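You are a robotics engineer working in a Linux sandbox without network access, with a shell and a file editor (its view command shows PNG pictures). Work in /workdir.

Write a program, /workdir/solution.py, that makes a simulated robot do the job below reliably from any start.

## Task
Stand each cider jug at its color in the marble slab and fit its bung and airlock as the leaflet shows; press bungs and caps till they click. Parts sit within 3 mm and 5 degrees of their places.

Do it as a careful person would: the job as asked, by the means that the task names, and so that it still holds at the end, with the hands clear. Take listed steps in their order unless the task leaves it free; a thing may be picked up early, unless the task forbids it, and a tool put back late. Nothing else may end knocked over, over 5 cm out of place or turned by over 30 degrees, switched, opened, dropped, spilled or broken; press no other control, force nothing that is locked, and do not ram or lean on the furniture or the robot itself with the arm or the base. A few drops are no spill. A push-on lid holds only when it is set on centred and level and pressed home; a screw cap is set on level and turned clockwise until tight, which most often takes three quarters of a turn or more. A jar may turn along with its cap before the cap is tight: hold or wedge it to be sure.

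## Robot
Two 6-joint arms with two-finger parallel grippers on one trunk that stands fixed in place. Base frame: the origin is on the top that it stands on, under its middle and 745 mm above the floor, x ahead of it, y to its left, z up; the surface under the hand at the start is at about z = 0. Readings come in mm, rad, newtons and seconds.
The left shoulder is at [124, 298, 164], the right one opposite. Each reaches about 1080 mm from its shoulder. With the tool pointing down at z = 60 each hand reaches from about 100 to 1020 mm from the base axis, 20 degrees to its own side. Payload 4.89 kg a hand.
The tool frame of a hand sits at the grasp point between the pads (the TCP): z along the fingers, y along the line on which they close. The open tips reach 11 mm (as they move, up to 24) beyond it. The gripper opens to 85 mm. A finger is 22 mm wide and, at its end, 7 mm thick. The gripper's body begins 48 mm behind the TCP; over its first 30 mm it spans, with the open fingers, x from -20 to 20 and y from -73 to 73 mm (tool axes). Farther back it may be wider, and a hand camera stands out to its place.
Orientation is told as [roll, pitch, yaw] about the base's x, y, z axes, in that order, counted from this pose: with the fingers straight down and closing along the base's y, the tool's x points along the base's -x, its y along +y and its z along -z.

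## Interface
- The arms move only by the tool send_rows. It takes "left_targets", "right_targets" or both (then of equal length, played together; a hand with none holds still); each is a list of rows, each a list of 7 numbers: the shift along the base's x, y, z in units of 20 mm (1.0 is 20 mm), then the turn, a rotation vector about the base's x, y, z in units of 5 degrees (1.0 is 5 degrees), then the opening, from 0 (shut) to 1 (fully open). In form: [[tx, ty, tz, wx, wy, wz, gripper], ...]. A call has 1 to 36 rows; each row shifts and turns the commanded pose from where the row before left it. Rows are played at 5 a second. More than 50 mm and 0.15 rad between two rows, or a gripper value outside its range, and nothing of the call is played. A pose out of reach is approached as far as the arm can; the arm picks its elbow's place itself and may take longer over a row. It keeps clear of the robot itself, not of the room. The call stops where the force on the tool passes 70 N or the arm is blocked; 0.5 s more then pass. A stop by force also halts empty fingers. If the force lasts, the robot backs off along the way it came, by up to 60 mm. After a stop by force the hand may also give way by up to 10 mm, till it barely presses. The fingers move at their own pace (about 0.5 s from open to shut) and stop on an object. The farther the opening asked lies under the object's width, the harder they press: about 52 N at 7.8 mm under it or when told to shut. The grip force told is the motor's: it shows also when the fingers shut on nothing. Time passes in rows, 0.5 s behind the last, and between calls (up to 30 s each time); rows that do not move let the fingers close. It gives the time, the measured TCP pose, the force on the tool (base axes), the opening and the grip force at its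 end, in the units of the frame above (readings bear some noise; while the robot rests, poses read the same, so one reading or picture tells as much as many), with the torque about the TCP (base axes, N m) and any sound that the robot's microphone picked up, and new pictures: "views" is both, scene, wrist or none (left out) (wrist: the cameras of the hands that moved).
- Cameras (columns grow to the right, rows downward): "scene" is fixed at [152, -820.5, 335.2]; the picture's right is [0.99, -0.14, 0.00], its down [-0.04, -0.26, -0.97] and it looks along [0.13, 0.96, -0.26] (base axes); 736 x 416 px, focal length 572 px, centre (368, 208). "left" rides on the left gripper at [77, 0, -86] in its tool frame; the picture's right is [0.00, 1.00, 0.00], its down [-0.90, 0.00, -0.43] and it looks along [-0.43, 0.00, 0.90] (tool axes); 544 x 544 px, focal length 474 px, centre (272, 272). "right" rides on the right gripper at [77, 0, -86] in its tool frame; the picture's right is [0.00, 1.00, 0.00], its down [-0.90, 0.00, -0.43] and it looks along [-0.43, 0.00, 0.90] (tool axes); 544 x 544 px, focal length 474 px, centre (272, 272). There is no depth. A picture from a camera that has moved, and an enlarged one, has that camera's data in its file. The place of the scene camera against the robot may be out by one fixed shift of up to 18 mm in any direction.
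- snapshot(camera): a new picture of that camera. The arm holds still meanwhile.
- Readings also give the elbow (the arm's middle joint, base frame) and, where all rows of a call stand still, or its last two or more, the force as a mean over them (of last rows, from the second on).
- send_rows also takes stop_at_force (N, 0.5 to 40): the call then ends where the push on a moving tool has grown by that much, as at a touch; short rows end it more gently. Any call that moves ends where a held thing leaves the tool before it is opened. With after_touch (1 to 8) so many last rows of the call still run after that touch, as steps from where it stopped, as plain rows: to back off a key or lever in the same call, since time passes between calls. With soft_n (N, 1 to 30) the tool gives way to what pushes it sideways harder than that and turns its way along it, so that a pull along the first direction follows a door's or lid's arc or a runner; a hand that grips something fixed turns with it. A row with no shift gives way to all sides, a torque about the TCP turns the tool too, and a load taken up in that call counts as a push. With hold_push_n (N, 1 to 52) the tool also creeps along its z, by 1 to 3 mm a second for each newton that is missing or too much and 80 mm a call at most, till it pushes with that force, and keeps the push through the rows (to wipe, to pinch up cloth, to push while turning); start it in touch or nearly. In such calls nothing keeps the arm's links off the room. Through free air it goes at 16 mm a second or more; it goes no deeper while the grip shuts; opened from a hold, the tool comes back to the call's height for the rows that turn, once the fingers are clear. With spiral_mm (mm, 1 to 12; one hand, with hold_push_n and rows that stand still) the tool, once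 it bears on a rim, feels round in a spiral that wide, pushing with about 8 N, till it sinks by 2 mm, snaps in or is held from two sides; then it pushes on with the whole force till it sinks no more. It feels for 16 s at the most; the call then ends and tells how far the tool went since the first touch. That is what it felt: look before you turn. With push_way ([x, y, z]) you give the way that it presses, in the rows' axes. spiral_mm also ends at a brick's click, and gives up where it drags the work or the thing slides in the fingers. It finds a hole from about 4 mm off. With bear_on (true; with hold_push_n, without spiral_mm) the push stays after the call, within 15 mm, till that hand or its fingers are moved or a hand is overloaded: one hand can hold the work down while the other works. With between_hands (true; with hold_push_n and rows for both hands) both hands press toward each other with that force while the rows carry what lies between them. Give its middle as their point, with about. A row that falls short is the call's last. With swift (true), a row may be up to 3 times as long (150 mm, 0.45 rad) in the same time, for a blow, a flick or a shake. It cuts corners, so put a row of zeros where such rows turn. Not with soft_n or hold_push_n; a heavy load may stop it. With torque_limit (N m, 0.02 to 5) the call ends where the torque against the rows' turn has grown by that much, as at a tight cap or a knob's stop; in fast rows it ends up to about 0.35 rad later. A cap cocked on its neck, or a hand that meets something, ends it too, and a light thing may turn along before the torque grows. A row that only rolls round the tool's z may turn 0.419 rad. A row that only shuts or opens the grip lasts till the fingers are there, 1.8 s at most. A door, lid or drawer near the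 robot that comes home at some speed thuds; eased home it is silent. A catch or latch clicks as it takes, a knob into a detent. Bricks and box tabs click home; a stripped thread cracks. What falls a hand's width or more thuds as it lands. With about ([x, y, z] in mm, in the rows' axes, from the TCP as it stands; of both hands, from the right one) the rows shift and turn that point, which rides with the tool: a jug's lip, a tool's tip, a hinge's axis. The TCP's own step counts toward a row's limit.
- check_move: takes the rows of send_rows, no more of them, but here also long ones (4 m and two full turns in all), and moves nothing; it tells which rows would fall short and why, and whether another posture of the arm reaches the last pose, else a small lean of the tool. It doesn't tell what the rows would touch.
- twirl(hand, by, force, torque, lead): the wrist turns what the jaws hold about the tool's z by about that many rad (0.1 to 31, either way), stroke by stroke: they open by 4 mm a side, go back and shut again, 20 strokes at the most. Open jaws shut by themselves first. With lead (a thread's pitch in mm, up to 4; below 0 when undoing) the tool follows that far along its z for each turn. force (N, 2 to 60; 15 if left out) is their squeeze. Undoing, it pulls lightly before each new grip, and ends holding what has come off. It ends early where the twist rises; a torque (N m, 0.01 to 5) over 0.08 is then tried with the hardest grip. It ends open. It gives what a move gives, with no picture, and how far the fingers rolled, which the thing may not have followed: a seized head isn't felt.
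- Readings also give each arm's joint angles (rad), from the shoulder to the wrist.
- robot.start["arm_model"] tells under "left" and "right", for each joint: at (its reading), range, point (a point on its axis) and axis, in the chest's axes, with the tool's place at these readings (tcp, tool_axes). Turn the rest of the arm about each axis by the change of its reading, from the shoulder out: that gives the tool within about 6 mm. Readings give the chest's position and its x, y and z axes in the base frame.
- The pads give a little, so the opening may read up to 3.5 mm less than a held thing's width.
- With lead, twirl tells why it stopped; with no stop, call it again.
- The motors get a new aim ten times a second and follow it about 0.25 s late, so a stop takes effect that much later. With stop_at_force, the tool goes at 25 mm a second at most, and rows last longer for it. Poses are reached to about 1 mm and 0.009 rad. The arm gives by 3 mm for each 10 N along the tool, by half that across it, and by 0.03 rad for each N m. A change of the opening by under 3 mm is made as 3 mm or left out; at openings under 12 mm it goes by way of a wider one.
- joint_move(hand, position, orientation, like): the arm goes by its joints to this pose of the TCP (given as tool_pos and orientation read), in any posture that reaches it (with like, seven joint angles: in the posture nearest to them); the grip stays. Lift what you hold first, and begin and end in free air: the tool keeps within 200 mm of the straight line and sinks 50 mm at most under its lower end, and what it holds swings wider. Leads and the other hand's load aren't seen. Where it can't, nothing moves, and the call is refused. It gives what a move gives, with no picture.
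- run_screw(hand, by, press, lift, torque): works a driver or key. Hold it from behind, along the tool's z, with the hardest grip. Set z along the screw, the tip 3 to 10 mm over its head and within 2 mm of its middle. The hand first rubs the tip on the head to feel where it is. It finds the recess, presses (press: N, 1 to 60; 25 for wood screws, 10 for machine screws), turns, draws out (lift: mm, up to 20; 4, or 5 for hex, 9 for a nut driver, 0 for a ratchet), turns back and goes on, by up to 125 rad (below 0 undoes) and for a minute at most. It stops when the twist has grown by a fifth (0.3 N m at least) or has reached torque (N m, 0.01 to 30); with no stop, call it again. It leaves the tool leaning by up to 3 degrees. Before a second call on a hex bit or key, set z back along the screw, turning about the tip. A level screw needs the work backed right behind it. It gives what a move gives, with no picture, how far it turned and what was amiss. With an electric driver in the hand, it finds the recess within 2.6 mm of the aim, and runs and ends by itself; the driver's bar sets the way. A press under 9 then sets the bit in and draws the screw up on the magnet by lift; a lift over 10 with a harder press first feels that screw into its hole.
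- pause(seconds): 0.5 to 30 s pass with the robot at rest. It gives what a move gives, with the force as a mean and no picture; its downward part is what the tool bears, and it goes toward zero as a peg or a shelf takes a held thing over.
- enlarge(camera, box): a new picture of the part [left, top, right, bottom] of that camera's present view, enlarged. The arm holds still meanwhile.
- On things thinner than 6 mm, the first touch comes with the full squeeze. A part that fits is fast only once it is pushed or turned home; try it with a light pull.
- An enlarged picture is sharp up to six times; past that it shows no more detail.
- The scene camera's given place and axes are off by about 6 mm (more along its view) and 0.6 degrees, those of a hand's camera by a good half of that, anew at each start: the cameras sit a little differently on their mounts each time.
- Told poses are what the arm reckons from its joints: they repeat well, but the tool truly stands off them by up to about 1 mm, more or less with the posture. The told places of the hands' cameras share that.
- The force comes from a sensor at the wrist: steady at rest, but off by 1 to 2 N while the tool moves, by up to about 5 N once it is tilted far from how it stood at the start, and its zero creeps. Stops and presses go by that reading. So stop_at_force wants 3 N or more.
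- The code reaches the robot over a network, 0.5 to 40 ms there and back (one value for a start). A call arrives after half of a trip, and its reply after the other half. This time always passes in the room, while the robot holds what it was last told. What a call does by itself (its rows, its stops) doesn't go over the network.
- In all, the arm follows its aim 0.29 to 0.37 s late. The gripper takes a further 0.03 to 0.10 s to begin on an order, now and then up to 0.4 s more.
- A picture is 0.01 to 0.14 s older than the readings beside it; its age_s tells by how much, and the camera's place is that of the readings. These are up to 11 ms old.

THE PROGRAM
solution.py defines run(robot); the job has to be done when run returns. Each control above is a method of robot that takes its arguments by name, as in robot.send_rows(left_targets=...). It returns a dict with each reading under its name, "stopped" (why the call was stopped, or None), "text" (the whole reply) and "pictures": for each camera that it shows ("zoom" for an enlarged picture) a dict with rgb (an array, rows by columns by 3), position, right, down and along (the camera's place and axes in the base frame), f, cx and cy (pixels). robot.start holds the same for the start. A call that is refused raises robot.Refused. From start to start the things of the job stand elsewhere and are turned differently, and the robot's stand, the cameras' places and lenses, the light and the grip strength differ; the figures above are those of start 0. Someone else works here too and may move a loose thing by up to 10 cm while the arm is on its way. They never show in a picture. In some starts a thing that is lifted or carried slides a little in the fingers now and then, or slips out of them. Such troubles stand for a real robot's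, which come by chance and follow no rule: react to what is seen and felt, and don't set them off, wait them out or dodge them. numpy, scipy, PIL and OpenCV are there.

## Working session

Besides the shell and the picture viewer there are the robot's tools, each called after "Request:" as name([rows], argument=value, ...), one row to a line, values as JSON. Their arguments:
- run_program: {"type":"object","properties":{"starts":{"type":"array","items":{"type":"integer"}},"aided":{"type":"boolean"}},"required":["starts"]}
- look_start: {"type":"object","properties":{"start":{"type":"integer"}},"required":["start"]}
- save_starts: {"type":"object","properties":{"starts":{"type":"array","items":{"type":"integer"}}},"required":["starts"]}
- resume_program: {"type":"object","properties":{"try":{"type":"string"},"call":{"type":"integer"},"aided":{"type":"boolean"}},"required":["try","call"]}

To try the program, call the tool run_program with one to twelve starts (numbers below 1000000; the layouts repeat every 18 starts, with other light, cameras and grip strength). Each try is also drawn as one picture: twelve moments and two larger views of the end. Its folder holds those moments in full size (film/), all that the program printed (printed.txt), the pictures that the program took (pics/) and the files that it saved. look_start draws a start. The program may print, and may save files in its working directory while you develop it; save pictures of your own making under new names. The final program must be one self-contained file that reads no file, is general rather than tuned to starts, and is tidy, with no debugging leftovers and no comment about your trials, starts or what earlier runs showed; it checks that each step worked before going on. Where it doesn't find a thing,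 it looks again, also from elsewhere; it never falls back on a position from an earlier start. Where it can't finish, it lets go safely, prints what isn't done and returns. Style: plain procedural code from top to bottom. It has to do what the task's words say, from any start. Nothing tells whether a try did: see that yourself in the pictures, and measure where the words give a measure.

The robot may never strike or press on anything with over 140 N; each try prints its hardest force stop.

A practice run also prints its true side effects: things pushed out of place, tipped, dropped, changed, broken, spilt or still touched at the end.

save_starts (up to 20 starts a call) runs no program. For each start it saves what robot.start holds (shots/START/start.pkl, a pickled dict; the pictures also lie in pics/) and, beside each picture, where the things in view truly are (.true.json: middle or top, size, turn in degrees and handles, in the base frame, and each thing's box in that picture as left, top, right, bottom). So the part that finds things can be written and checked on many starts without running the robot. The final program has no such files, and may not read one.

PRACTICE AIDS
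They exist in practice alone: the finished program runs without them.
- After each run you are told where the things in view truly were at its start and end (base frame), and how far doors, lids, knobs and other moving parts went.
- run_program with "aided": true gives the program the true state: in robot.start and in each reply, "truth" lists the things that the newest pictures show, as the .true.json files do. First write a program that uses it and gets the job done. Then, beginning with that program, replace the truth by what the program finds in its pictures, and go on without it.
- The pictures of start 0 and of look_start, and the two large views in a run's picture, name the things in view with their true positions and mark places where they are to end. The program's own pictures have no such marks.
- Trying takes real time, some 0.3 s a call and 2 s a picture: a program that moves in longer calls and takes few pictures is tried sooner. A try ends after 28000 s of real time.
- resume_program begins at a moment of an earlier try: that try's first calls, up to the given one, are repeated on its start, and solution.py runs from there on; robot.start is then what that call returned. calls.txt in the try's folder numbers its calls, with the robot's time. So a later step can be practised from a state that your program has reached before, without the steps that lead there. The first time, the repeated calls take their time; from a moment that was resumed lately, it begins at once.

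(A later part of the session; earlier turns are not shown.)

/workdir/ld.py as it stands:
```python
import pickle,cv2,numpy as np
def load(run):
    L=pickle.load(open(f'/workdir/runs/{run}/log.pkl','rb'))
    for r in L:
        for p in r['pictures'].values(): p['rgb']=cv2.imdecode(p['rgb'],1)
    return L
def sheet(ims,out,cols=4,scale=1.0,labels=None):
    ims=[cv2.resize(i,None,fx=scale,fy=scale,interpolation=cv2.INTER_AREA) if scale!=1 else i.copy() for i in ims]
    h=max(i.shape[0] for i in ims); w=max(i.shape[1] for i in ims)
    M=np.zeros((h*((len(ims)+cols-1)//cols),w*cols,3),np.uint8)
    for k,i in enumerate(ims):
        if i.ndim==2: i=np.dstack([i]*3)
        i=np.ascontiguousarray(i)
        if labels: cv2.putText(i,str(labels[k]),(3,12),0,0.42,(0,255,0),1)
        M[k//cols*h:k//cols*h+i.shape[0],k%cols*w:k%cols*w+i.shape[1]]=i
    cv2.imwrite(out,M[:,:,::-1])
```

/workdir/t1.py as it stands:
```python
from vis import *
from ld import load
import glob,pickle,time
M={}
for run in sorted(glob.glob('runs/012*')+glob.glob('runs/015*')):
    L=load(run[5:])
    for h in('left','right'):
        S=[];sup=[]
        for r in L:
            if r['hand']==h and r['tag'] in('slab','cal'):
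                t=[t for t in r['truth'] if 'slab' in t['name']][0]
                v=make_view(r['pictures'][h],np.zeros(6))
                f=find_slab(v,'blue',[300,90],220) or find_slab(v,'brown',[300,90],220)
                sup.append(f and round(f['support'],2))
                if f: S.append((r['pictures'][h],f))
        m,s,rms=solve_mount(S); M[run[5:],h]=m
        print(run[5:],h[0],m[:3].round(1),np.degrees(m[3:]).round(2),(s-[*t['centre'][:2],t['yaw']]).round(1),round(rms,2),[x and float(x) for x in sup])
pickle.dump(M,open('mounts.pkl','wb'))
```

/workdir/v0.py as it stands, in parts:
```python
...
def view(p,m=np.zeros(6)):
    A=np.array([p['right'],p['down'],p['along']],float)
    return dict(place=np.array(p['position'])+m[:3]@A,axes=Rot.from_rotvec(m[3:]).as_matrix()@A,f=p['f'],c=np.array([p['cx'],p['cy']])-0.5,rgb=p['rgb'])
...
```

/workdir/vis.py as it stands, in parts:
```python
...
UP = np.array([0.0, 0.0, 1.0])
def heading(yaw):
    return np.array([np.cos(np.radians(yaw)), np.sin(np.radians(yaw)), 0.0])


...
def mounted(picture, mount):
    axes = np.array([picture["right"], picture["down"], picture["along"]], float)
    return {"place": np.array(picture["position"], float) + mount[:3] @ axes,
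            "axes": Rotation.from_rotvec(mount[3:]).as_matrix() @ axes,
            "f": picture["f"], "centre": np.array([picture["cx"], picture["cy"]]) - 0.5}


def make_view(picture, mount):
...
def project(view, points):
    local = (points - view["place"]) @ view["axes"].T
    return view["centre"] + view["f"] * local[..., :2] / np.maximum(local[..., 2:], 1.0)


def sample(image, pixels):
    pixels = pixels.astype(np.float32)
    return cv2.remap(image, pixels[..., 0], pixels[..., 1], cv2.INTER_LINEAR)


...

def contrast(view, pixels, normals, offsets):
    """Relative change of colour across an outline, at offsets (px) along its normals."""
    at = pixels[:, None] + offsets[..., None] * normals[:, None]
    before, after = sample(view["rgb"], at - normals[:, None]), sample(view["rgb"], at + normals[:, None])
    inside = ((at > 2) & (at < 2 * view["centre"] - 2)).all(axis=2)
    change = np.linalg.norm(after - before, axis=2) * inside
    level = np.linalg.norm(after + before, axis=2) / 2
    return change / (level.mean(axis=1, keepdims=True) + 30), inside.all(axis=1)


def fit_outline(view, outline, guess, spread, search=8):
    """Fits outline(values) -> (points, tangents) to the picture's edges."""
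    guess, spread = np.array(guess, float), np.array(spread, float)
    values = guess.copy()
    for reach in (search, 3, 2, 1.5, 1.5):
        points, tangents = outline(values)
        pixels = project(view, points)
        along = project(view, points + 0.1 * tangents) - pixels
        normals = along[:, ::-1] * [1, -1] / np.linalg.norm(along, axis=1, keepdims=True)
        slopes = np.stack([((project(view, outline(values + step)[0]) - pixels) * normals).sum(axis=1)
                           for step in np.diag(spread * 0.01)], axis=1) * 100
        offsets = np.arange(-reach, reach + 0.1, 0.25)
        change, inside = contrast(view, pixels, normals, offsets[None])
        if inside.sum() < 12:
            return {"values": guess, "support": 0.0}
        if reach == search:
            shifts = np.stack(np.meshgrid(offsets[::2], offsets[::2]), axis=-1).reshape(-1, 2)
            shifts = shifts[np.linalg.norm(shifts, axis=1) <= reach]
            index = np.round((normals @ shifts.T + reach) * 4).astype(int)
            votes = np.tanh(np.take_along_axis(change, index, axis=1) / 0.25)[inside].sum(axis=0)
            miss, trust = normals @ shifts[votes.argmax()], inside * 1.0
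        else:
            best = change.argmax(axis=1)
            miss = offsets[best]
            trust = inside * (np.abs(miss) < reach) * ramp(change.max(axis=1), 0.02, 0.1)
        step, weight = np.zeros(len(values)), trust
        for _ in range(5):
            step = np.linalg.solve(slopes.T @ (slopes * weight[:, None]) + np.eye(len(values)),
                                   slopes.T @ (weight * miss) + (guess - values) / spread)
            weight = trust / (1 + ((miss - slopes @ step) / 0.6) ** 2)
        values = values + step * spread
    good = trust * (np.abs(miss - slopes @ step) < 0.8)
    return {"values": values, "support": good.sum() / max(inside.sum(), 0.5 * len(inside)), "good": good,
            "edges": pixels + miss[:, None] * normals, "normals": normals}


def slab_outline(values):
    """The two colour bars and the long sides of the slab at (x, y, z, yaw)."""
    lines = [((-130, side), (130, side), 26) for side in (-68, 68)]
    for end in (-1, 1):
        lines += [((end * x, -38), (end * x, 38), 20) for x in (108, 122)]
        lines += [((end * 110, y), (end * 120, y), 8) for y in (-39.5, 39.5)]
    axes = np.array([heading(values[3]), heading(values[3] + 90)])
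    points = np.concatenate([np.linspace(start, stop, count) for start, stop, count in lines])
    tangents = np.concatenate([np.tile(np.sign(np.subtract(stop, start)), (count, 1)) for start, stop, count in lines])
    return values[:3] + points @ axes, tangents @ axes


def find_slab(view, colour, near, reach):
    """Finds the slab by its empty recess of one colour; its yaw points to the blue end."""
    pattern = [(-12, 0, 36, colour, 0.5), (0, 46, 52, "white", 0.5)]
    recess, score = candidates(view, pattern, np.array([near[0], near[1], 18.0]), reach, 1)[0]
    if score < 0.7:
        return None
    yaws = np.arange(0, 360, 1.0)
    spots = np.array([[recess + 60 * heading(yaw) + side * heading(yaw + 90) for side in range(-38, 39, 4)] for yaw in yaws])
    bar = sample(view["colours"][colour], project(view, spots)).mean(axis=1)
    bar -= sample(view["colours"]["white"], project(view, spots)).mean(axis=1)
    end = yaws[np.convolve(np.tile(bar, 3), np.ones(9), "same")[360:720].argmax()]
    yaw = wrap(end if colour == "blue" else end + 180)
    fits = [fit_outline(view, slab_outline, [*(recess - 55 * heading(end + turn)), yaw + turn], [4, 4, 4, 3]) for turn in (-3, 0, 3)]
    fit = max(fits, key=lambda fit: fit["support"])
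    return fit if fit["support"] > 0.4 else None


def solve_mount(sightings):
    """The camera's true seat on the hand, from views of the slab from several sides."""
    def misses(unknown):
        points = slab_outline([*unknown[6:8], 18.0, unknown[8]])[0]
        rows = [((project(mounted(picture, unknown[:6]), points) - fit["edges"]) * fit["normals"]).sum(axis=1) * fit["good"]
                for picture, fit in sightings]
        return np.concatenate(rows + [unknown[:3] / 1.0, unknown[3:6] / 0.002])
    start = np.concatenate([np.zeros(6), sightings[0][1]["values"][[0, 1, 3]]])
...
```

View /tmp/a.png

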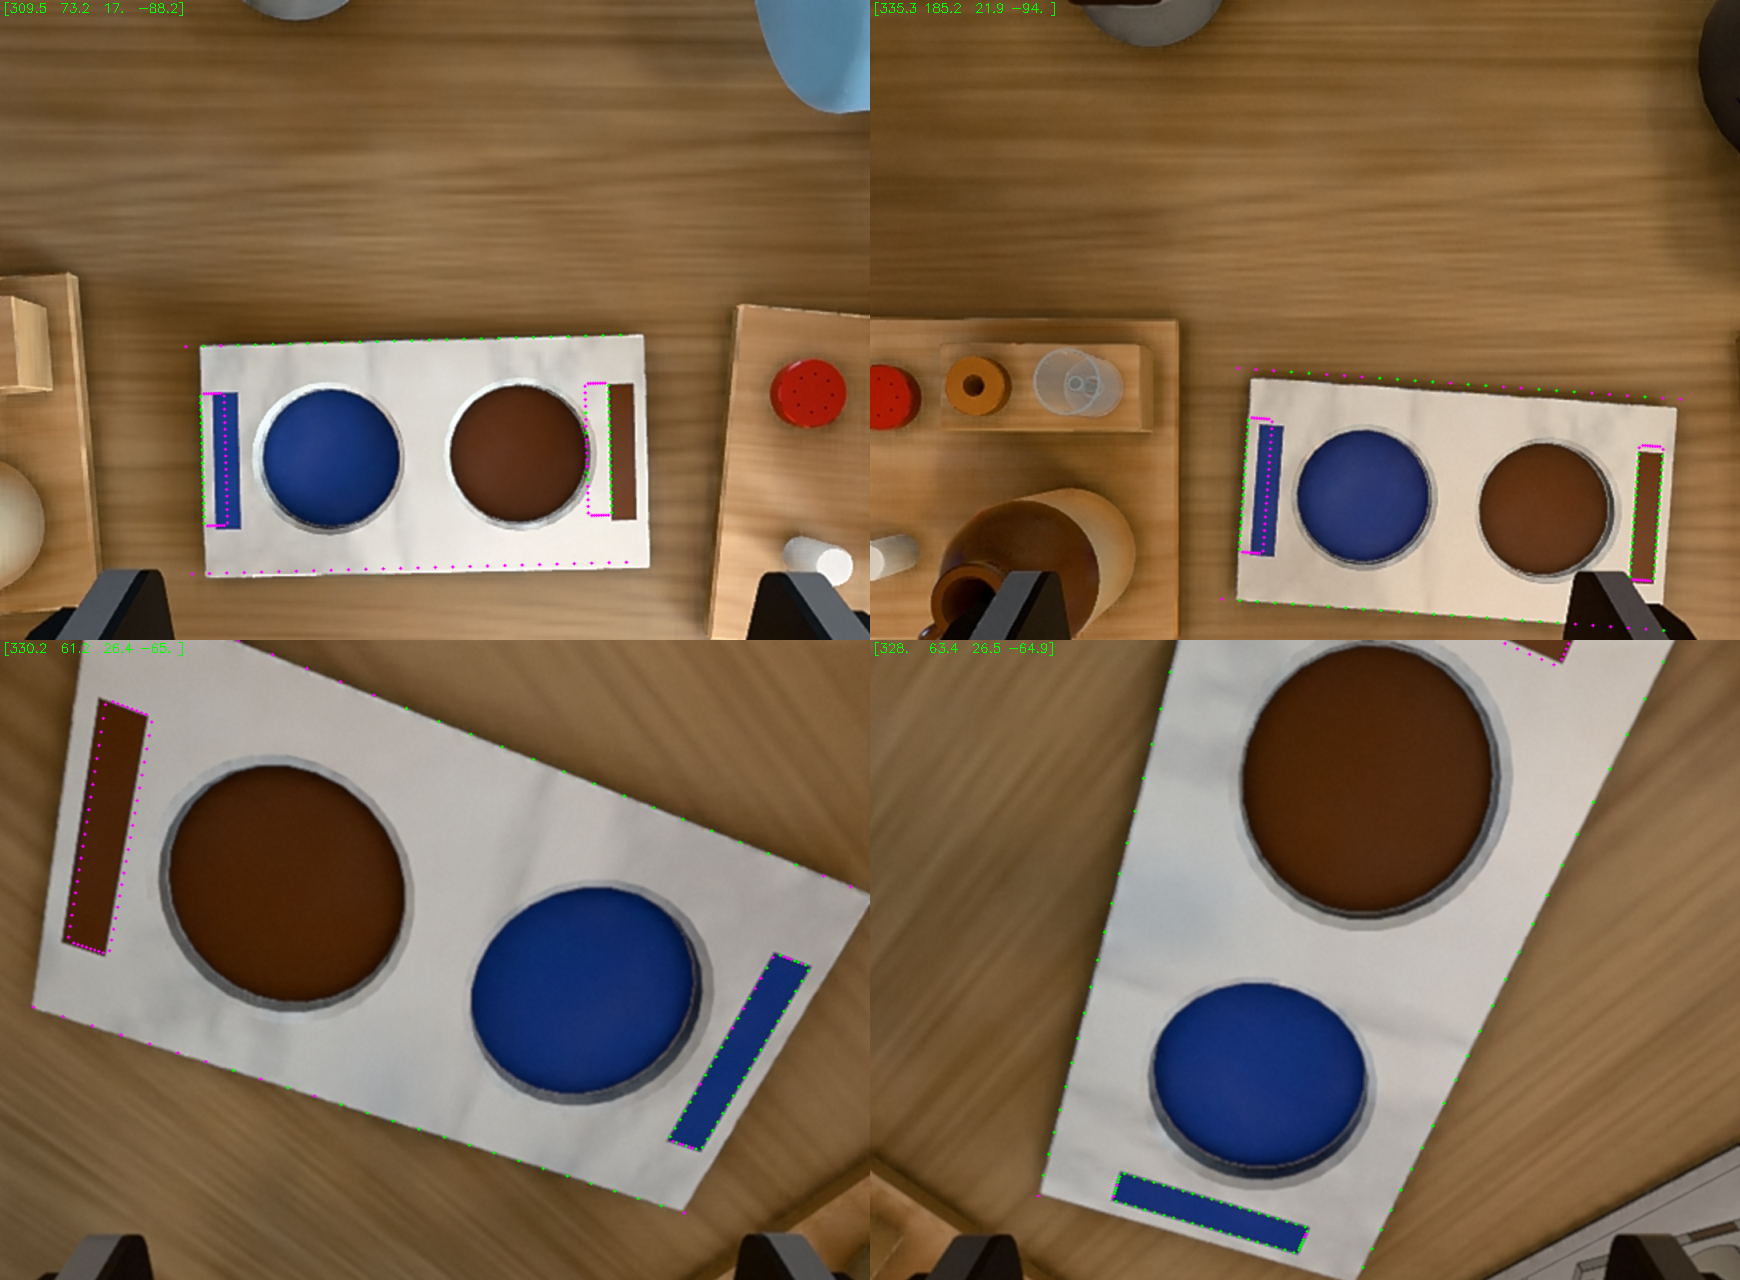

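```bash
cd /workdir; python3 - <<'E'
s=open('vis.py').read()
a=s.index('def contrast'); b=s.index('def fit_outline')
s=s[:a]+'''def contrast(view, pixels, normals, offsets, tone):
    """Relative rise of a tone (weights of red, green, blue) into an outline, at offsets along its normals."""
    at = pixels[:, None] + offsets[:, None] * normals[:, None]
    outer, inner = sample(view["rgb"], at - normals[:, None]), sample(view["rgb"], at + normals[:, None])
    shown = ((at > 2) & (at < 2 * view["centre"] - 2)).all(axis=(1, 2))
    level = (inner + outer).max(axis=2).mean(axis=1, keepdims=True) / 2
    return (inner - outer) @ tone / (level + 20) * shown[:, None], shown


'''+s[b:]
s=s.replace("def fit_outline(view, outline, guess, spread, search=8):","def fit_outline(view, outline, tone, guess, spread, search=8):")
s=s.replace("contrast(view, pixels, normals, offsets[None])","contrast(view, pixels, normals, offsets, np.array(tone, np.float32))")
s=s.replace("for reach in (search, 3, 2, 1.5, 1.5):","for reach in (search, 5, 3, 2, 1.5):")
s=s.replace("/ 0.6) ** 2)","/ (0.35 * min(reach, 5))) ** 2)")
a=s.index('def slab_outline'); b=s.index('def find_slab')
s=s[:a]+'''def slab_outline(values):
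    """The two colour bars and the long sides of the slab at (x, y, z, yaw), with the marble to their right."""
    lines = [((-125, 68), (125, 68), 20), ((125, -68), (-125, -68), 20)]
    for x in (-115, 115):
        lines += [((x + BW, -37), (x + BW, 37), 20), ((x + 5, BL), (x - 5, BL), 8),
                  ((x - BW, 37), (x - BW, -37), 20), ((x - 5, -BL), (x + 5, -BL), 8)]
    axes = np.array([heading(values[3]), heading(values[3] + 90)])
    points = np.concatenate([np.linspace(start, stop, count) for start, stop, count in lines])
    tangents = np.concatenate([np.tile(np.sign(np.subtract(stop, start)), (count, 1)) for start, stop, count in lines])
    return values[:3] + points @ axes, tangents @ axes

BW,BL=7,39.5
'''+s[b:]
s=s.replace("fit_outline(view, slab_outline, [","fit_outline(view, slab_outline, (-0.3, -0.7, 0), [").replace("[4, 4, 4, 3]) for turn","[4, 4, 4, 3], 12) for turn")
open('vis.py','w').write(s)
E
cat > t1b.py <<'E'
from vis import *
from ld import load
import glob,pickle,time
M={}
def pj(v,P,k,fs):
    l=(P-v['place'])@v['axes'].T; n=l[:,:2]/l[:,2:]; n=n*(1+k*(n**2).sum(1,keepdims=True))*(1+fs)
    return v['centre']+v['f']*n
import vis
for run in sorted(glob.glob('runs/012*')+glob.glob('runs/015*')):
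    L=load(run[5:])
    for h in('left','right'):
        m=np.zeros(6)
        for it in range(2):
            S=[];sup=[]
            for r in L:
                if r['hand']==h and r['tag'] in('slab','cal'):
                    t=[t for t in r['truth'] if 'slab' in t['name']][0]
                    v=make_view(r['pictures'][h],m)
                    f=find_slab(v,'blue',[300,90],220) or find_slab(v,'brown',[300,90],220)
                    sup.append(f and round(f['support'],2))
                    if f: S.append((r['pictures'][h],f))
            m,s,rms=solve_mount(S); M[run[5:],h]=m
        def mis(u):
            vis.BW,vis.BL=7+u[11],39.5+u[12]
            P=slab_outline([*u[6:8],18.,u[8]])[0]
            return np.concatenate([(((pj(mounted(p,u[:6]),P,u[9],u[10])-f['edges'])*f['normals']).sum(1)*f['good'])[40:] for p,f in S]+[u[:3]/1,u[3:6]/.002,u[10:11]/.003])
        R=least_squares(mis,np.r_[m,s,0,0,0,0],x_scale=[1,1,1,.003,.003,.003,1,1,.3,.01,.01,1,1]); vis.BW,vis.BL=7,39.5
        print(run[5:],h[0],m[:3].round(1),np.degrees(m[3:]).round(2),(s-[*t['centre'][:2],t['yaw']]).round(1),round(rms,2),min(x or 0 for x in sup),'|',R.x[:3].round(1),'k,f,bw,bl',R.x[9:].round(3),np.sqrt(np.mean(R.fun**2)).round(2))
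pickle.dump(M,open('mounts.pkl','wb'))
E
time python3 t1b.py
```

```text
012_start1 l [-1.2 -3.   9.8] [0.08 0.07 0.06] [-0.6 -0.2  0.2] 0.53 0.79 | [-0.7 -2.6  7. ] k,f,bw,bl [0.018 0.007 0.223 0.069] 0.4
012_start1 r [-4.8 -3.   2.8] [-0.16  0.39  0.02] [0.5 0.1 0. ] 0.47 0.83 | [-4.5 -2.8  1.9] k,f,bw,bl [0.006 0.003 0.224 0.139] 0.39
012_start2 l [-3.3  0.   3.6] [-0.07  0.06 -0.01] [ 0.5 -0.4  0.1] 0.49 0.58 | [-3.1  0.2  2.7] k,f,bw,bl [0.006 0.004 0.395 0.27 ] 0.24
012_start2 r [-0.1 -0.9  6.9] [ 0.34  0.21 -0.12] [ 0.1 -0.4 -0.1] 0.45 0.74 | [ 0.1 -0.2  4.8] k,f,bw,bl [0.006 0.007 0.217 0.11 ] 0.33
012_start3 l [-3.2  0.5 -0.3] [ 0.15 -0.05 -0.27] [-1.2 -0.3  0.4] 0.48 0.61 | [-3.   0.7 -0.8] k,f,bw,bl [0.    0.004 0.374 0.216] 0.27
012_start3 r [-0.7  2.9 -1. ] [ 0.24 -0.2  -0.53] [-0.3  0.   0.3] 0.49 0.74 | [-0.5  3.4 -1.2] k,f,bw,bl [0.002 0.002 0.317 0.184] 0.38
012_start4 l [-0.1  0.   2.5] [-0.11  0.12  0.46] [0.5 1.6 0.6] 0.42 0.78 | [-0.5  0.2  1. ] k,f,bw,bl [0.004 0.005 0.192 0.045] 0.28
012_start4 r [ 2.2 -2.  -3.2] [ 0.22  0.2  -0.27] [-1.1  0.3  0.5] 0.53 0.66 | [ 2.  -1.6 -3.2] k,f,bw,bl [0.    0.001 0.352 0.243] 0.35
012_start5 l [ 3.7 -2.2  1.6] [-0.09 -0.2   0.44] [ 1.6 -0.7  0.3] 0.47 0.74 | [ 3.6 -1.6  0.9] k,f,bw,bl [0.002 0.003 0.224 0.147] 0.35
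012_start5 r [-2.3  0.8  6.2] [-0.16  0.37 -0.1 ] [ 0.5 -0.1 -0.3] 0.47 0.6 | [-2.3  1.4  4.3] k,f,bw,bl [0.011 0.006 0.29  0.235] 0.33
012_start6 l [ 1.4  3.9 -0.2] [ 0.02  0.1  -0.13] [ 0.2  1.1 -0. ] 0.37 0.83 | [ 1.4  3.8 -1.3] k,f,bw,bl [0.007 0.003 0.127 0.049] 0.27
012_start6 r [-3.4 -0.5 10.7] [0.27 0.11 0.26] [ 0.4  0.2 -0.2] 0.54 0.72 | [-3.4  0.2  7.7] k,f,bw,bl [0.021 0.007 0.291 0.282] 0.42
015_start4 l [-0.4  0.4  2.5] [-0.16  0.08  0.4 ] [0.6 1.7 0.5] 0.42 0.8 | [-0.9  0.2  1.1] k,f,bw,bl [0.003 0.005 0.179 0.074] 0.31
015_start4 r [ 1.8 -2.5 -3.2] [ 0.29  0.15 -0.31] [-1.2  0.3  0.5] 0.53 0.71 | [ 1.8 -1.7 -1.7] k,f,bw,bl [-0.013 -0.     0.37   0.204] 0.34
015_start7 l [-0.6 -1.5 -2.6] [ 0.02 -0.13  0.12] [0.2 1.8 0.5] 0.45 0.86 | [-0.6 -0.9 -1.5] k,f,bw,bl [-0.004 -0.001  0.312  0.166] 0.28
015_start7 r [-0.4 -0.2  4.9] [-0.06  0.12 -0.17] [-0.6 -0.   0.2] 0.41 0.79 | [-0.2 -0.3  2.4] k,f,bw,bl [0.01  0.007 0.194 0.089] 0.32
015_start9 l [ 4.5  0.3 -3.4] [-0.29 -0.05  0.01] [ 0.1  0.9 -0. ] 0.45 0.75 | [ 3.8 -0.4 -2.4] k,f,bw,bl [-0.001 -0.001  0.334  0.222] 0.31
015_start9 r [ -1.7  -4.5 -11.4] [ 0.1   0.15 -0.15] [-0.6 -0.7 -0.1] 0.7 0.7 | [-1.6 -3.8 -8.4] k,f,bw,bl [-0.017 -0.004  0.456  0.195] 0.59
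real	0m29.920s
user	0m55.409s
sys	0m0.236s
```

```bash
cd /workdir; sed -i 's/^BW,BL=7,39.5/BW,BL=7.3,39.7/; s#unknown\[:3\] / 1.0, unknown\[3:6\] / 0.002#unknown[:6] / [2, 2, 4, 0.003, 0.003, 0.003]#' vis.py; python3 - <<'E'
s=open('/workdir/t1b.py').read()
a=s.index("        def mis(u):"); b=s.index("pickle.dump")
s=s[:a]+"        print(run[5:],h[0],m[:3].round(1),np.degrees(m[3:]).round(2),(s-[*t['centre'][:2],t['yaw']]).round(1),round(rms,2),min(x or 0 for x in sup))\n"+s[b:]
open('/workdir/t1.py','w').write(s)
E
python3 t1.py | cut -c1-100 | tail -7; cat > t3.py <<'E'
from vis import *
from ld import *
import pickle
M=pickle.load(open('mounts.pkl','rb'))
ims=[]
run='012_start2'; L=load(run)
for h,tag,nm in (('left','jug above','blue stone'),('right','float pick look','blue stone'),('left','chamber lift','airlock chamber')):
    r=[r for r in L if r['hand']==h and r['tag']==tag][0]
    if 'float' in tag: r=[r for r in L if r['hand']=='right' and r['tag']=='slab'][0]; r=[r for r in L if r['hand']=='right' and r['tag']=='jug above'][0]; nm='brown stone'
    v=make_view(r['pictures'][r['hand']],M[run,r['hand']])
    t=min([t for t in r['truth'] if nm in t['name']],key=lambda t:np.hypot(*(np.array(t['centre'])-r[r['hand']+'_tool_pos'])[:2]))
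    c=np.array([*t['centre'][:2],t['foot_top_z'][1]])-(heading(t['yaw']) if 'stone' in nm else 0)
    K=3; im=cv2.resize(r['pictures'][r['hand']]['rgb'],None,fx=K,fy=K,interpolation=cv2.INTER_CUBIC)
    im=(255*(im/255.)**0.7).astype(np.uint8)
    a=np.linspace(0,2*np.pi,60)
    for dz,rad in ([(0,10.5),(0,17),(-60,40),(-142,40)] if 'stone' in nm else [(0,17),(0,15),(-48,17),(-82,4)]):
        for p in project(v,c+np.stack([rad*np.cos(a),rad*np.sin(a),dz+0*a],1)): cv2.circle(im,tuple(int(x*16) for x in (p*K+1)),24,(0,255,0),-1,cv2.LINE_AA,4)
    ims.append(im[100*K:500*K,160*K:390*K])
sheet(ims,'/tmp/a.png',3,0.8)
E
python3 t3.py
```

```text
012_start6 r [-3.5 -0.5 11.3] [0.28 0.1  0.28] [ 0.5  0.2 -0.2] 0.34 0.83
015_start4 l [-0.6  0.3  2.7] [-0.15  0.03  0.52] [0.7 1.7 0.6] 0.37 0.91
015_start4 r [ 1.6 -2.5 -3. ] [ 0.28  0.14 -0.4 ] [-1.2  0.3  0.4] 0.37 0.76
015_start7 l [-0.9 -1.4 -2.5] [ 0.01 -0.17  0.15] [0.1 1.8 0.5] 0.32 0.81
015_start7 r [-0.3 -0.5  5. ] [-0.02  0.15 -0.18] [-0.5 -0.1  0.2] 0.32 0.87
015_start9 l [ 3.8 -0.6 -2.9] [-0.16 -0.15  0.01] [ 0.2  1.  -0. ] 0.31 0.84
015_start9 r [ -1.5  -4.7 -11.5] [ 0.14  0.19 -0.16] [-0.6 -0.8 -0.2] 0.36 0.85
```

View /tmp/a.png

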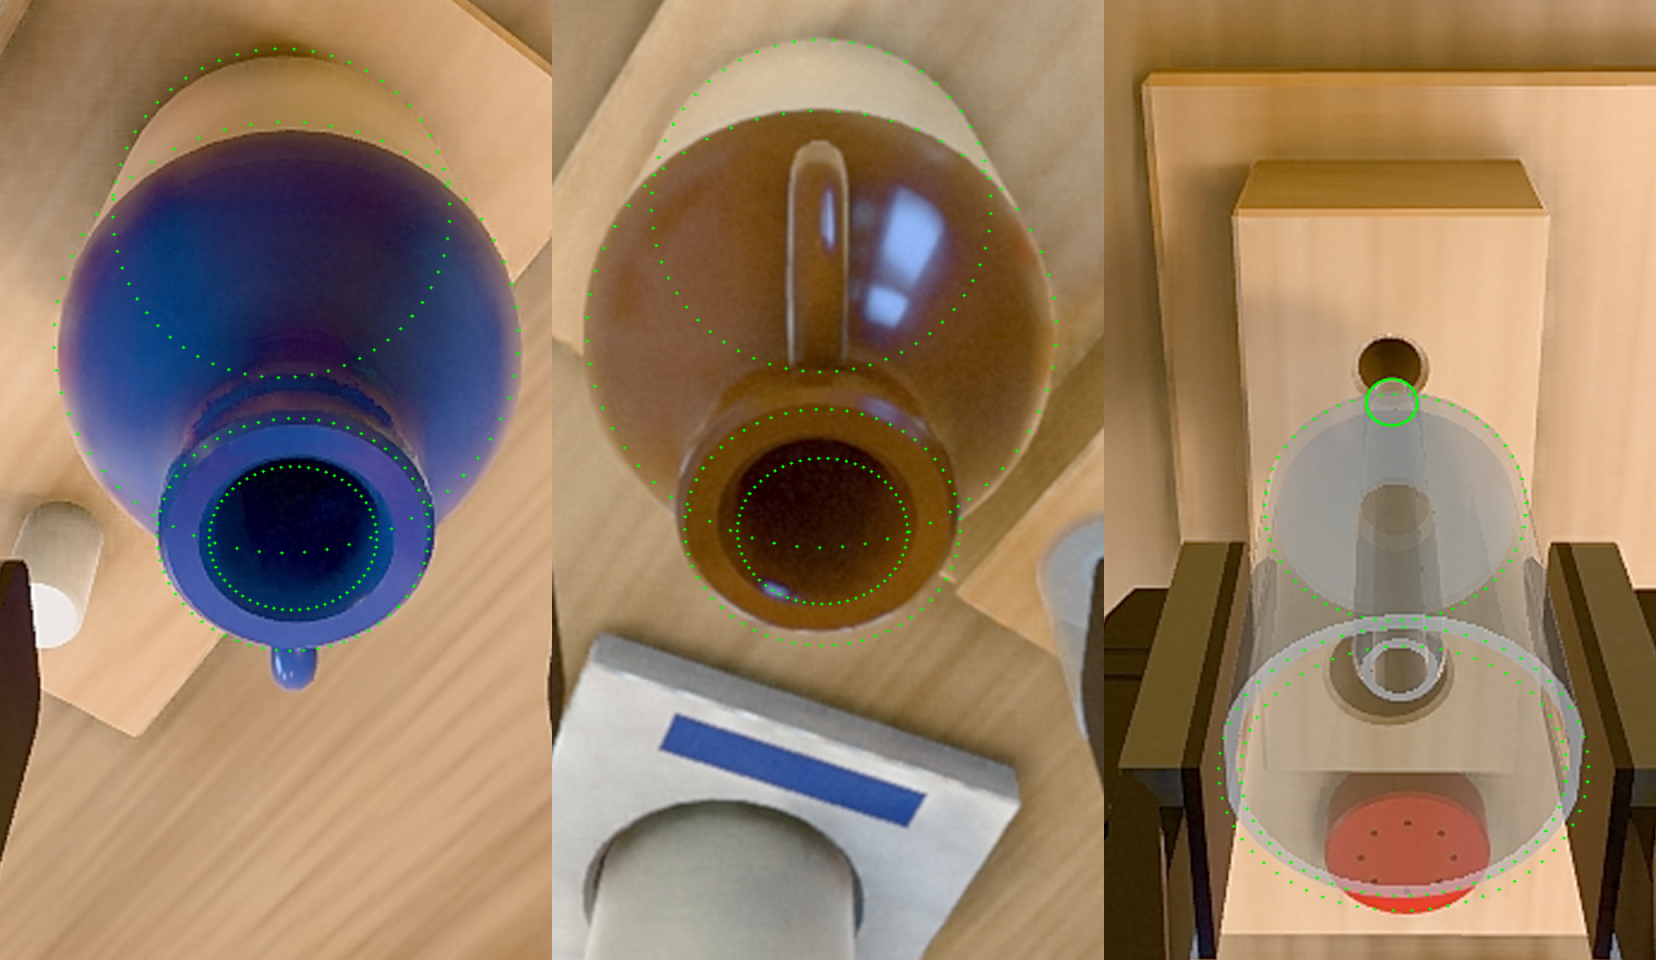

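```bash
cd /workdir; cat >> vis.py <<'E'


SHAPES = {
    "jug": {"hull": [(0, 17), (-54, 39.2), (-60, 39.8)], "rings": [], "holes": [], "tone": (-0.4, -0.6, 0)},
    "bung": {"hull": [(0, 16.5), (-12, 16.5)], "rings": [], "holes": [(0, 6)], "tone": (0.6, 0, -1)},
    "chamber": {"hull": [(0, 17), (-48, 17)], "rings": [(0, 17)], "holes": [(0, 15.4)], "tone": (-0.5, 0, 1.5)},
    "float": {"hull": [(0, 11), (-37, 11)], "rings": [(0, 11)], "holes": [], "tone": (0, 0, 1)},
    "cap": {"hull": [(0, 20), (-12, 20)], "rings": [], "holes": [], "tone": (1, -1.2, 0)},
}


def round_outline(view, shape, values):
    """The silhouette and the sharp rings of a round part whose top is at (x, y, z), tipped about x and y."""
    turn = Rotation.from_rotvec([values[3], values[4], 0], degrees=True).as_matrix()
    eye = (view["place"] - values[:3]) @ turn
    angles = np.linspace(0, 2 * np.pi, 90, endpoint=False)
    out = np.stack([np.cos(angles), np.sin(angles), 0 * angles], axis=1)
    round_way = np.cross(UP, out)
    heights, radii = np.array(shape["hull"], float).T
    scale = eye[2] / (eye[2] - heights)
    ring = (np.outer(out @ eye, 1 - scale) + radii * scale).argmax(axis=1)
    points, tangents = [out * radii[ring, None] + UP * heights[ring, None]], [round_way]
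    for key, sense in (("rings", 1), ("holes", -1)):
        for height, radius in shape[key]:
            points.append((out * radius + UP * height)[::2])
            tangents.append(sense * round_way[::2])
    return values[:3] + np.concatenate(points) @ turn.T, np.concatenate(tangents) @ turn.T


def fit_part(view, kind, top, spread=(4, 4, 1, 0.01, 0.01), search=8):
    shape = SHAPES[kind]
    return fit_outline(view, lambda values: round_outline(view, shape, values), shape["tone"], [*top, 0, 0], spread, search)
E
cat > t4.py <<'E'
from vis import *
from ld import *
import pickle,glob,collections,sys
M=pickle.load(open('mounts.pkl','rb'))
NM={'jug':'stoneware','bung':'bung','chamber':'chamber','float':'float','cap':'airlock cap'}
def cases(kinds,tags):
  for run in sorted(glob.glob('runs/012*')+glob.glob('runs/015*')):
    run=run[5:]
    for r in load(run):
        kind,_,tag=r['tag'].partition(' '); h=r['hand']
        if tag not in tags or kind not in kinds: continue
        tk='jug' if tag=='target look' else kind
        c=[t for t in r['truth'] if NM[tk] in t['name']]
        if not c: continue
        t=min(c,key=lambda t:np.hypot(*(np.array(t['centre'])-r[h+'_tool_pos'])[:2]))
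        top=np.array([*t['centre'][:2],t['foot_top_z'][1]])-(heading(t['yaw']) if tk=='jug' else 0)
        if t['tilt']>2 or np.hypot(*(top-r[h+'_tool_pos'])[:2])>55 or r[h+'_finger_force']<3 and tag in('lift','over','hover','grip'): continue
        yield run,r,kind,tk,tag,make_view(r['pictures'][h],M[run,h]),top,t
if __name__=='__main__':
    D=collections.defaultdict(list); rng=np.random.default_rng(0)
    for run,r,kind,tk,tag,v,top,t in cases(sys.argv[1].split(','),sys.argv[2].split(',')):
        f=fit_part(v,tk,top+[*rng.uniform(-1.5,1.5,2),0],(4,4,float(sys.argv[3]),.01,.01))
        yaw=np.degrees(r[r['hand']+'_orientation'][2]); e=f['values'][:3]-top
        D[kind,tag].append([e@heading(yaw),e@heading(yaw+90),e[2],f['support']])
    for k,e in D.items():
        e=np.array(e); print(str(k).ljust(28),len(e),'mean',e.mean(0).round(2),'sd',e.std(0).round(2),'max',np.abs(e[:,:3]).max(0).round(1),'minsup',e[:,3].min().round(2))
E
python3 t4.py jug,bung,chamber,float,cap "pick look,above,target look,check" 0.05
```

```text
('jug', 'pick look')         18 mean [ 0.24  0.23 -0.    0.45] sd [0.68 1.03 0.   0.04] max [1.7 2.1 0. ] minsup 0.37
('jug', 'above')             18 mean [ 0.08  0.06 -0.    0.44] sd [0.71 0.82 0.   0.04] max [1.5 1.5 0. ] minsup 0.38
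('jug', 'check')             18 mean [-0.86  0.08 -0.    0.45] sd [0.87 0.81 0.   0.04] max [2.2 2.  0. ] minsup 0.39
('bung', 'pick look')        18 mean [-0.61  0.17 -0.01  0.45] sd [0.71 0.8  0.   0.05] max [2.2 1.7 0. ] minsup 0.37
('bung', 'above')            18 mean [-0.91 -0.03 -0.    0.35] sd [0.92 0.75 0.   0.07] max [3.3 1.4 0. ] minsup 0.26
('bung', 'target look')      18 mean [-0.6  -0.1  -0.    0.45] sd [0.68 0.86 0.   0.07] max [1.8 1.8 0. ] minsup 0.31
('bung', 'check')            18 mean [-0.14  0.1  -0.    0.34] sd [0.69 0.77 0.   0.07] max [1.3 1.3 0. ] minsup 0.21
('chamber', 'pick look')     19 mean [-0.36  0.2  -0.02  0.92] sd [0.57 0.91 0.   0.06] max [1.4 1.7 0. ] minsup 0.79
('chamber', 'above')         19 mean [-0.9   0.12 -0.03  0.77] sd [0.55 0.83 0.01 0.09] max [2.1 1.5 0. ] minsup 0.62
('chamber', 'target look')   16 mean [-0.97  0.06 -0.    0.5 ] sd [0.79 0.93 0.   0.07] max [2.1 1.7 0. ] minsup 0.36
('chamber', 'check')         16 mean [-0.35  0.13 -0.01  0.66] sd [0.51 0.8  0.   0.11] max [1.3 1.6 0. ] minsup 0.46
('float', 'pick look')       19 mean [-0.67  0.12 -0.01  0.72] sd [0.64 0.93 0.   0.1 ] max [2.  2.1 0. ] minsup 0.51
('float', 'above')           19 mean [-2.18  0.02 -0.    0.48] sd [0.54 0.85 0.   0.06] max [3.2 2.  0. ] minsup 0.32
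('float', 'target look')     17 mean [-0.1  -0.05 -0.01  0.5 ] sd [0.65 0.96 0.   0.06] max [1.4 1.8 0. ] minsup 0.35
('float', 'check')           18 mean [-1.03 -0.04 -0.    0.53] sd [0.53 0.94 0.   0.14] max [2.3 2.7 0. ] minsup 0.33
('cap', 'pick look')         23 mean [ 0.62  0.36 -0.    0.41] sd [0.83 0.87 0.   0.02] max [2.2 1.8 0. ] minsup 0.37
('cap', 'above')             23 mean [-1.54  0.28 -0.    0.34] sd [0.97 0.97 0.   0.04] max [3.3 2.2 0. ] minsup 0.21
('cap', 'target look')       15 mean [-0.31 -0.13 -0.    0.44] sd [0.87 1.01 0.   0.08] max [2.1 1.9 0. ] minsup 0.33
('cap', 'check')             16 mean [-0.74 -0.15 -0.    0.38] sd [1.06 1.08 0.   0.06] max [2.5 2.3 0. ] minsup 0.26
```

```bash
cd /workdir; cat > t5.py <<'E'
from t4 import *
import copy
D=collections.defaultdict(list)
for run,r,kind,tk,tag,v,top,t in cases(sys.argv[1].split(','),sys.argv[2].split(',')):
    S=SHAPES[tk]
    def ol(x):
        s=dict(S); s['hull']=[(z+(x[6] if i else 0),q+(x[7] if i else x[5])) for i,(z,q) in enumerate(S['hull'])]
        s['rings']=[(z,q+x[5]) for z,q in S['rings']]; s['holes']=[(z,q+x[8]) for z,q in S['holes']]
        return round_outline(v,s,x[:5])
    f=fit_outline(v,ol,S['tone'],[*top,0,0,0,0,0,0],(2,2,.05,.01,.01,1,.05 if 'look' in tag else 2,1,1))
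    yaw=np.degrees(r[r['hand']+'_orientation'][2]); e=f['values'][:3]-top
    D[kind,tag].append([e@heading(yaw),e@heading(yaw+90),*f['values'][5:],f['support']])
print('fwd side dr_top dz_low dr_low dr_hole support')
for k,e in D.items():
    e=np.array(e); print(str(k).ljust(28),len(e),'med',np.median(e,0).round(2),'sd',e.std(0).round(2))
E
python3 t5.py jug,bung,chamber,float,cap "pick look,above,target look"
```

```text
fwd side dr_top dz_low dr_low dr_hole support
('jug', 'pick look')         18 med [-0.47  0.04  0.   -0.   -0.58  0.    0.67] sd [0.68 0.97 0.   0.   0.08 0.   0.04]
('jug', 'above')             18 med [-0.85 -0.09 -0.53  1.18 -0.82  0.    0.89] sd [0.7  0.84 0.42 0.96 0.19 0.   0.09]
('bung', 'pick look')        18 med [ 0.04 -0.07 -0.55  0.   -0.11 -0.93  0.81] sd [0.52 0.77 0.18 0.   0.19 0.28 0.07]
('bung', 'above')            18 med [-1.12 -0.03 -0.73  0.24 -0.29 -0.22  0.66] sd [0.58 0.74 0.13 0.36 0.06 0.27 0.1 ]
('bung', 'target look')      18 med [-0.22 -0.15  0.   -0.   -0.32  0.    0.59] sd [0.51 0.8  0.   0.   0.08 0.   0.06]
('chamber', 'pick look')     19 med [-0.21  0.51 -0.12  0.   -0.19 -0.14  0.96] sd [0.57 0.91 0.03 0.   0.1  0.02 0.02]
('chamber', 'above')         19 med [-0.96  0.2  -0.15  0.89 -0.2  -0.17  0.93] sd [0.54 0.83 0.04 0.25 0.06 0.03 0.05]
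('chamber', 'target look')   16 med [-0.76  0.2   0.   -0.   -0.25  0.    0.61] sd [0.88 0.91 0.   0.   0.16 0.   0.11]
('float', 'pick look')       19 med [-0.03  0.15 -0.72  0.    0.18  0.    0.79] sd [0.66 0.9  0.38 0.   0.36 0.   0.05]
('float', 'above')           19 med [-1.88  0.07 -0.25  2.95 -0.22  0.    0.78] sd [0.45 0.84 0.26 0.71 0.09 0.   0.06]
('float', 'target look')     17 med [ 0.03  0.25  0.   -0.   -0.34  0.    0.62] sd [0.68 0.95 0.   0.   0.19 0.   0.07]
('cap', 'pick look')         23 med [-0.31  0.23 -0.59  0.   -1.22  0.    1.  ] sd [0.68 0.88 0.03 0.   0.31 0.   0.03]
('cap', 'above')             23 med [-1.43  0.39 -0.71  1.41 -0.61  0.    0.97] sd [0.69 0.94 0.04 0.2  0.06 0.   0.02]
('cap', 'target look')       15 med [-0.04  0.08  0.   -0.   -0.37  0.    0.61] sd [0.85 1.   0.   0.   0.19 0.   0.13]
```

```bash
cd /workdir; sed -i 's/\[\*unknown\[6:8\], 18.0, unknown\[8\]\]/[*unknown[6:8], 18.8, unknown[8]]/' vis.py; python3 t1.py >/dev/null; python3 - <<'E'
s=open('/workdir/vis.py').read()
a=s.index('SHAPES = {'); b=s.index('def round_outline')
s=s[:a]+'''SHAPES = {
    "jug": {"hull": [(0, 16.5), (-54, 38.9), (-59, 39.4)], "rings": [], "holes": [], "tone": (-0.4, -0.6, 0)},
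    "bung": {"hull": [(-0.5, 16), (-12, 16.3)], "rings": [], "holes": [(0, 5.5)], "tone": (0.6, 0, -1)},
    "chamber": {"hull": [(-0.5, 16.9), (-48, 16.8)], "rings": [(-0.5, 16.9)], "holes": [(-0.5, 15.25)], "tone": (-0.5, 0, 1.5)},
    "float": {"hull": [(-2, 10.8), (-37, 10.8)], "rings": [], "holes": [], "tone": (0, 0, 1)},
    "cap": {"hull": [(-1, 19.4), (-12, 19.4)], "rings": [], "holes": [], "tone": (1, -1.2, 0)},
}


'''+s[b:]
open('/workdir/vis.py','w').write(s)
E
python3 t5.py jug,bung,chamber,float,cap "pick look,above,target look"; cat > t6.py <<'E'
from t4 import *
ims=[];lab=[]
for run,r,kind,tk,tag,v,top,t in cases(sys.argv[1].split(','),sys.argv[2].split(',')):
    if not any(run.endswith(x) for x in sys.argv[3].split(',')): continue
    f=fit_part(v,tk,top,(3,3,float(sys.argv[4]),.01,.01))
    P=project(v,round_outline(v,SHAPES[tk],f['values'])[0]); c=(P.min(0)+P.max(0))/2; K=330/(np.ptp(P,axis=0).max()+24)
    A=np.array([[K,0,165-K*c[0]],[0,K,165-K*c[1]]]); im=cv2.warpAffine(v['picture']['rgb'],A,(330,330),flags=cv2.INTER_CUBIC)
    for p,g in zip(P@A[:,:2].T+A[:,2],f['good']): cv2.circle(im,tuple(int(x*16) for x in p),20,(0,255,0) if g>0.5 else (255,0,255),-1,cv2.LINE_AA,4)
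    ims.append(im); lab.append(f"{run[-1]} {r['tag']} {f['support']:.2f} {(f['values'][:3]-top).round(1)}")
sheet(ims,'/tmp/a.png',6,1,lab)
E
python3 t6.py jug,bung,float,chamber "pick look,above,target look" start5 0.05
```

```text
fwd side dr_top dz_low dr_low dr_hole support
('jug', 'pick look')         18 med [-0.31  0.02  0.   -0.   -0.16  0.    0.68] sd [0.66 0.96 0.   0.   0.07 0.   0.05]
('jug', 'above')             18 med [-0.49 -0.05  0.16  0.63 -0.19  0.    0.89] sd [0.63 0.85 0.22 0.55 0.1  0.   0.06]
('bung', 'pick look')        18 med [ 0.37 -0.07  0.09  0.    0.2  -0.35  0.82] sd [0.54 0.76 0.16 0.   0.14 0.29 0.08]
('bung', 'above')            18 med [-0.54  0.01  0.11  0.11  0.01  0.34  0.72] sd [0.52 0.72 0.08 0.25 0.07 0.23 0.09]
('bung', 'target look')      18 med [ 0.16 -0.03  0.    0.    0.14  0.    0.63] sd [0.59 0.8  0.   0.   0.06 0.   0.05]
('chamber', 'pick look')     19 med [0.11 0.51 0.12 0.   0.23 0.13 0.96] sd [0.56 0.91 0.04 0.   0.45 0.02 0.02]
('chamber', 'above')         19 med [ 0.03  0.19  0.14 -0.05  0.21  0.14  0.92] sd [0.49 0.82 0.04 0.25 0.07 0.03 0.05]
('chamber', 'target look')   16 med [-0.11  0.2   0.    0.    0.06  0.    0.64] sd [0.72 0.92 0.   0.   0.14 0.   0.1 ]
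('float', 'pick look')       19 med [0.05 0.24 0.16 0.   0.25 0.   0.93] sd [0.6  0.88 0.21 0.   0.15 0.   0.07]
('float', 'above')           19 med [-0.09  0.11  0.21  0.45  0.28  0.    0.92] sd [0.52 0.82 0.07 0.4  0.07 0.   0.08]
('float', 'target look')     17 med [ 0.16  0.25  0.    0.   -0.03  0.    0.66] sd [0.71 0.97 0.   0.   0.14 0.   0.07]
('cap', 'pick look')         23 med [ 0.06  0.28  0.18  0.   -0.37  0.    1.  ] sd [0.68 0.87 0.03 0.   0.31 0.   0.02]
('cap', 'above')             23 med [-0.18  0.48  0.17  0.32  0.27  0.    0.97] sd [0.66 0.92 0.03 0.21 0.07 0.   0.02]
('cap', 'target look')       15 med [0.36 0.07 0.   0.   0.03 0.   0.67] sd [0.56 0.92 0.   0.   0.12 0.   0.1 ]
```

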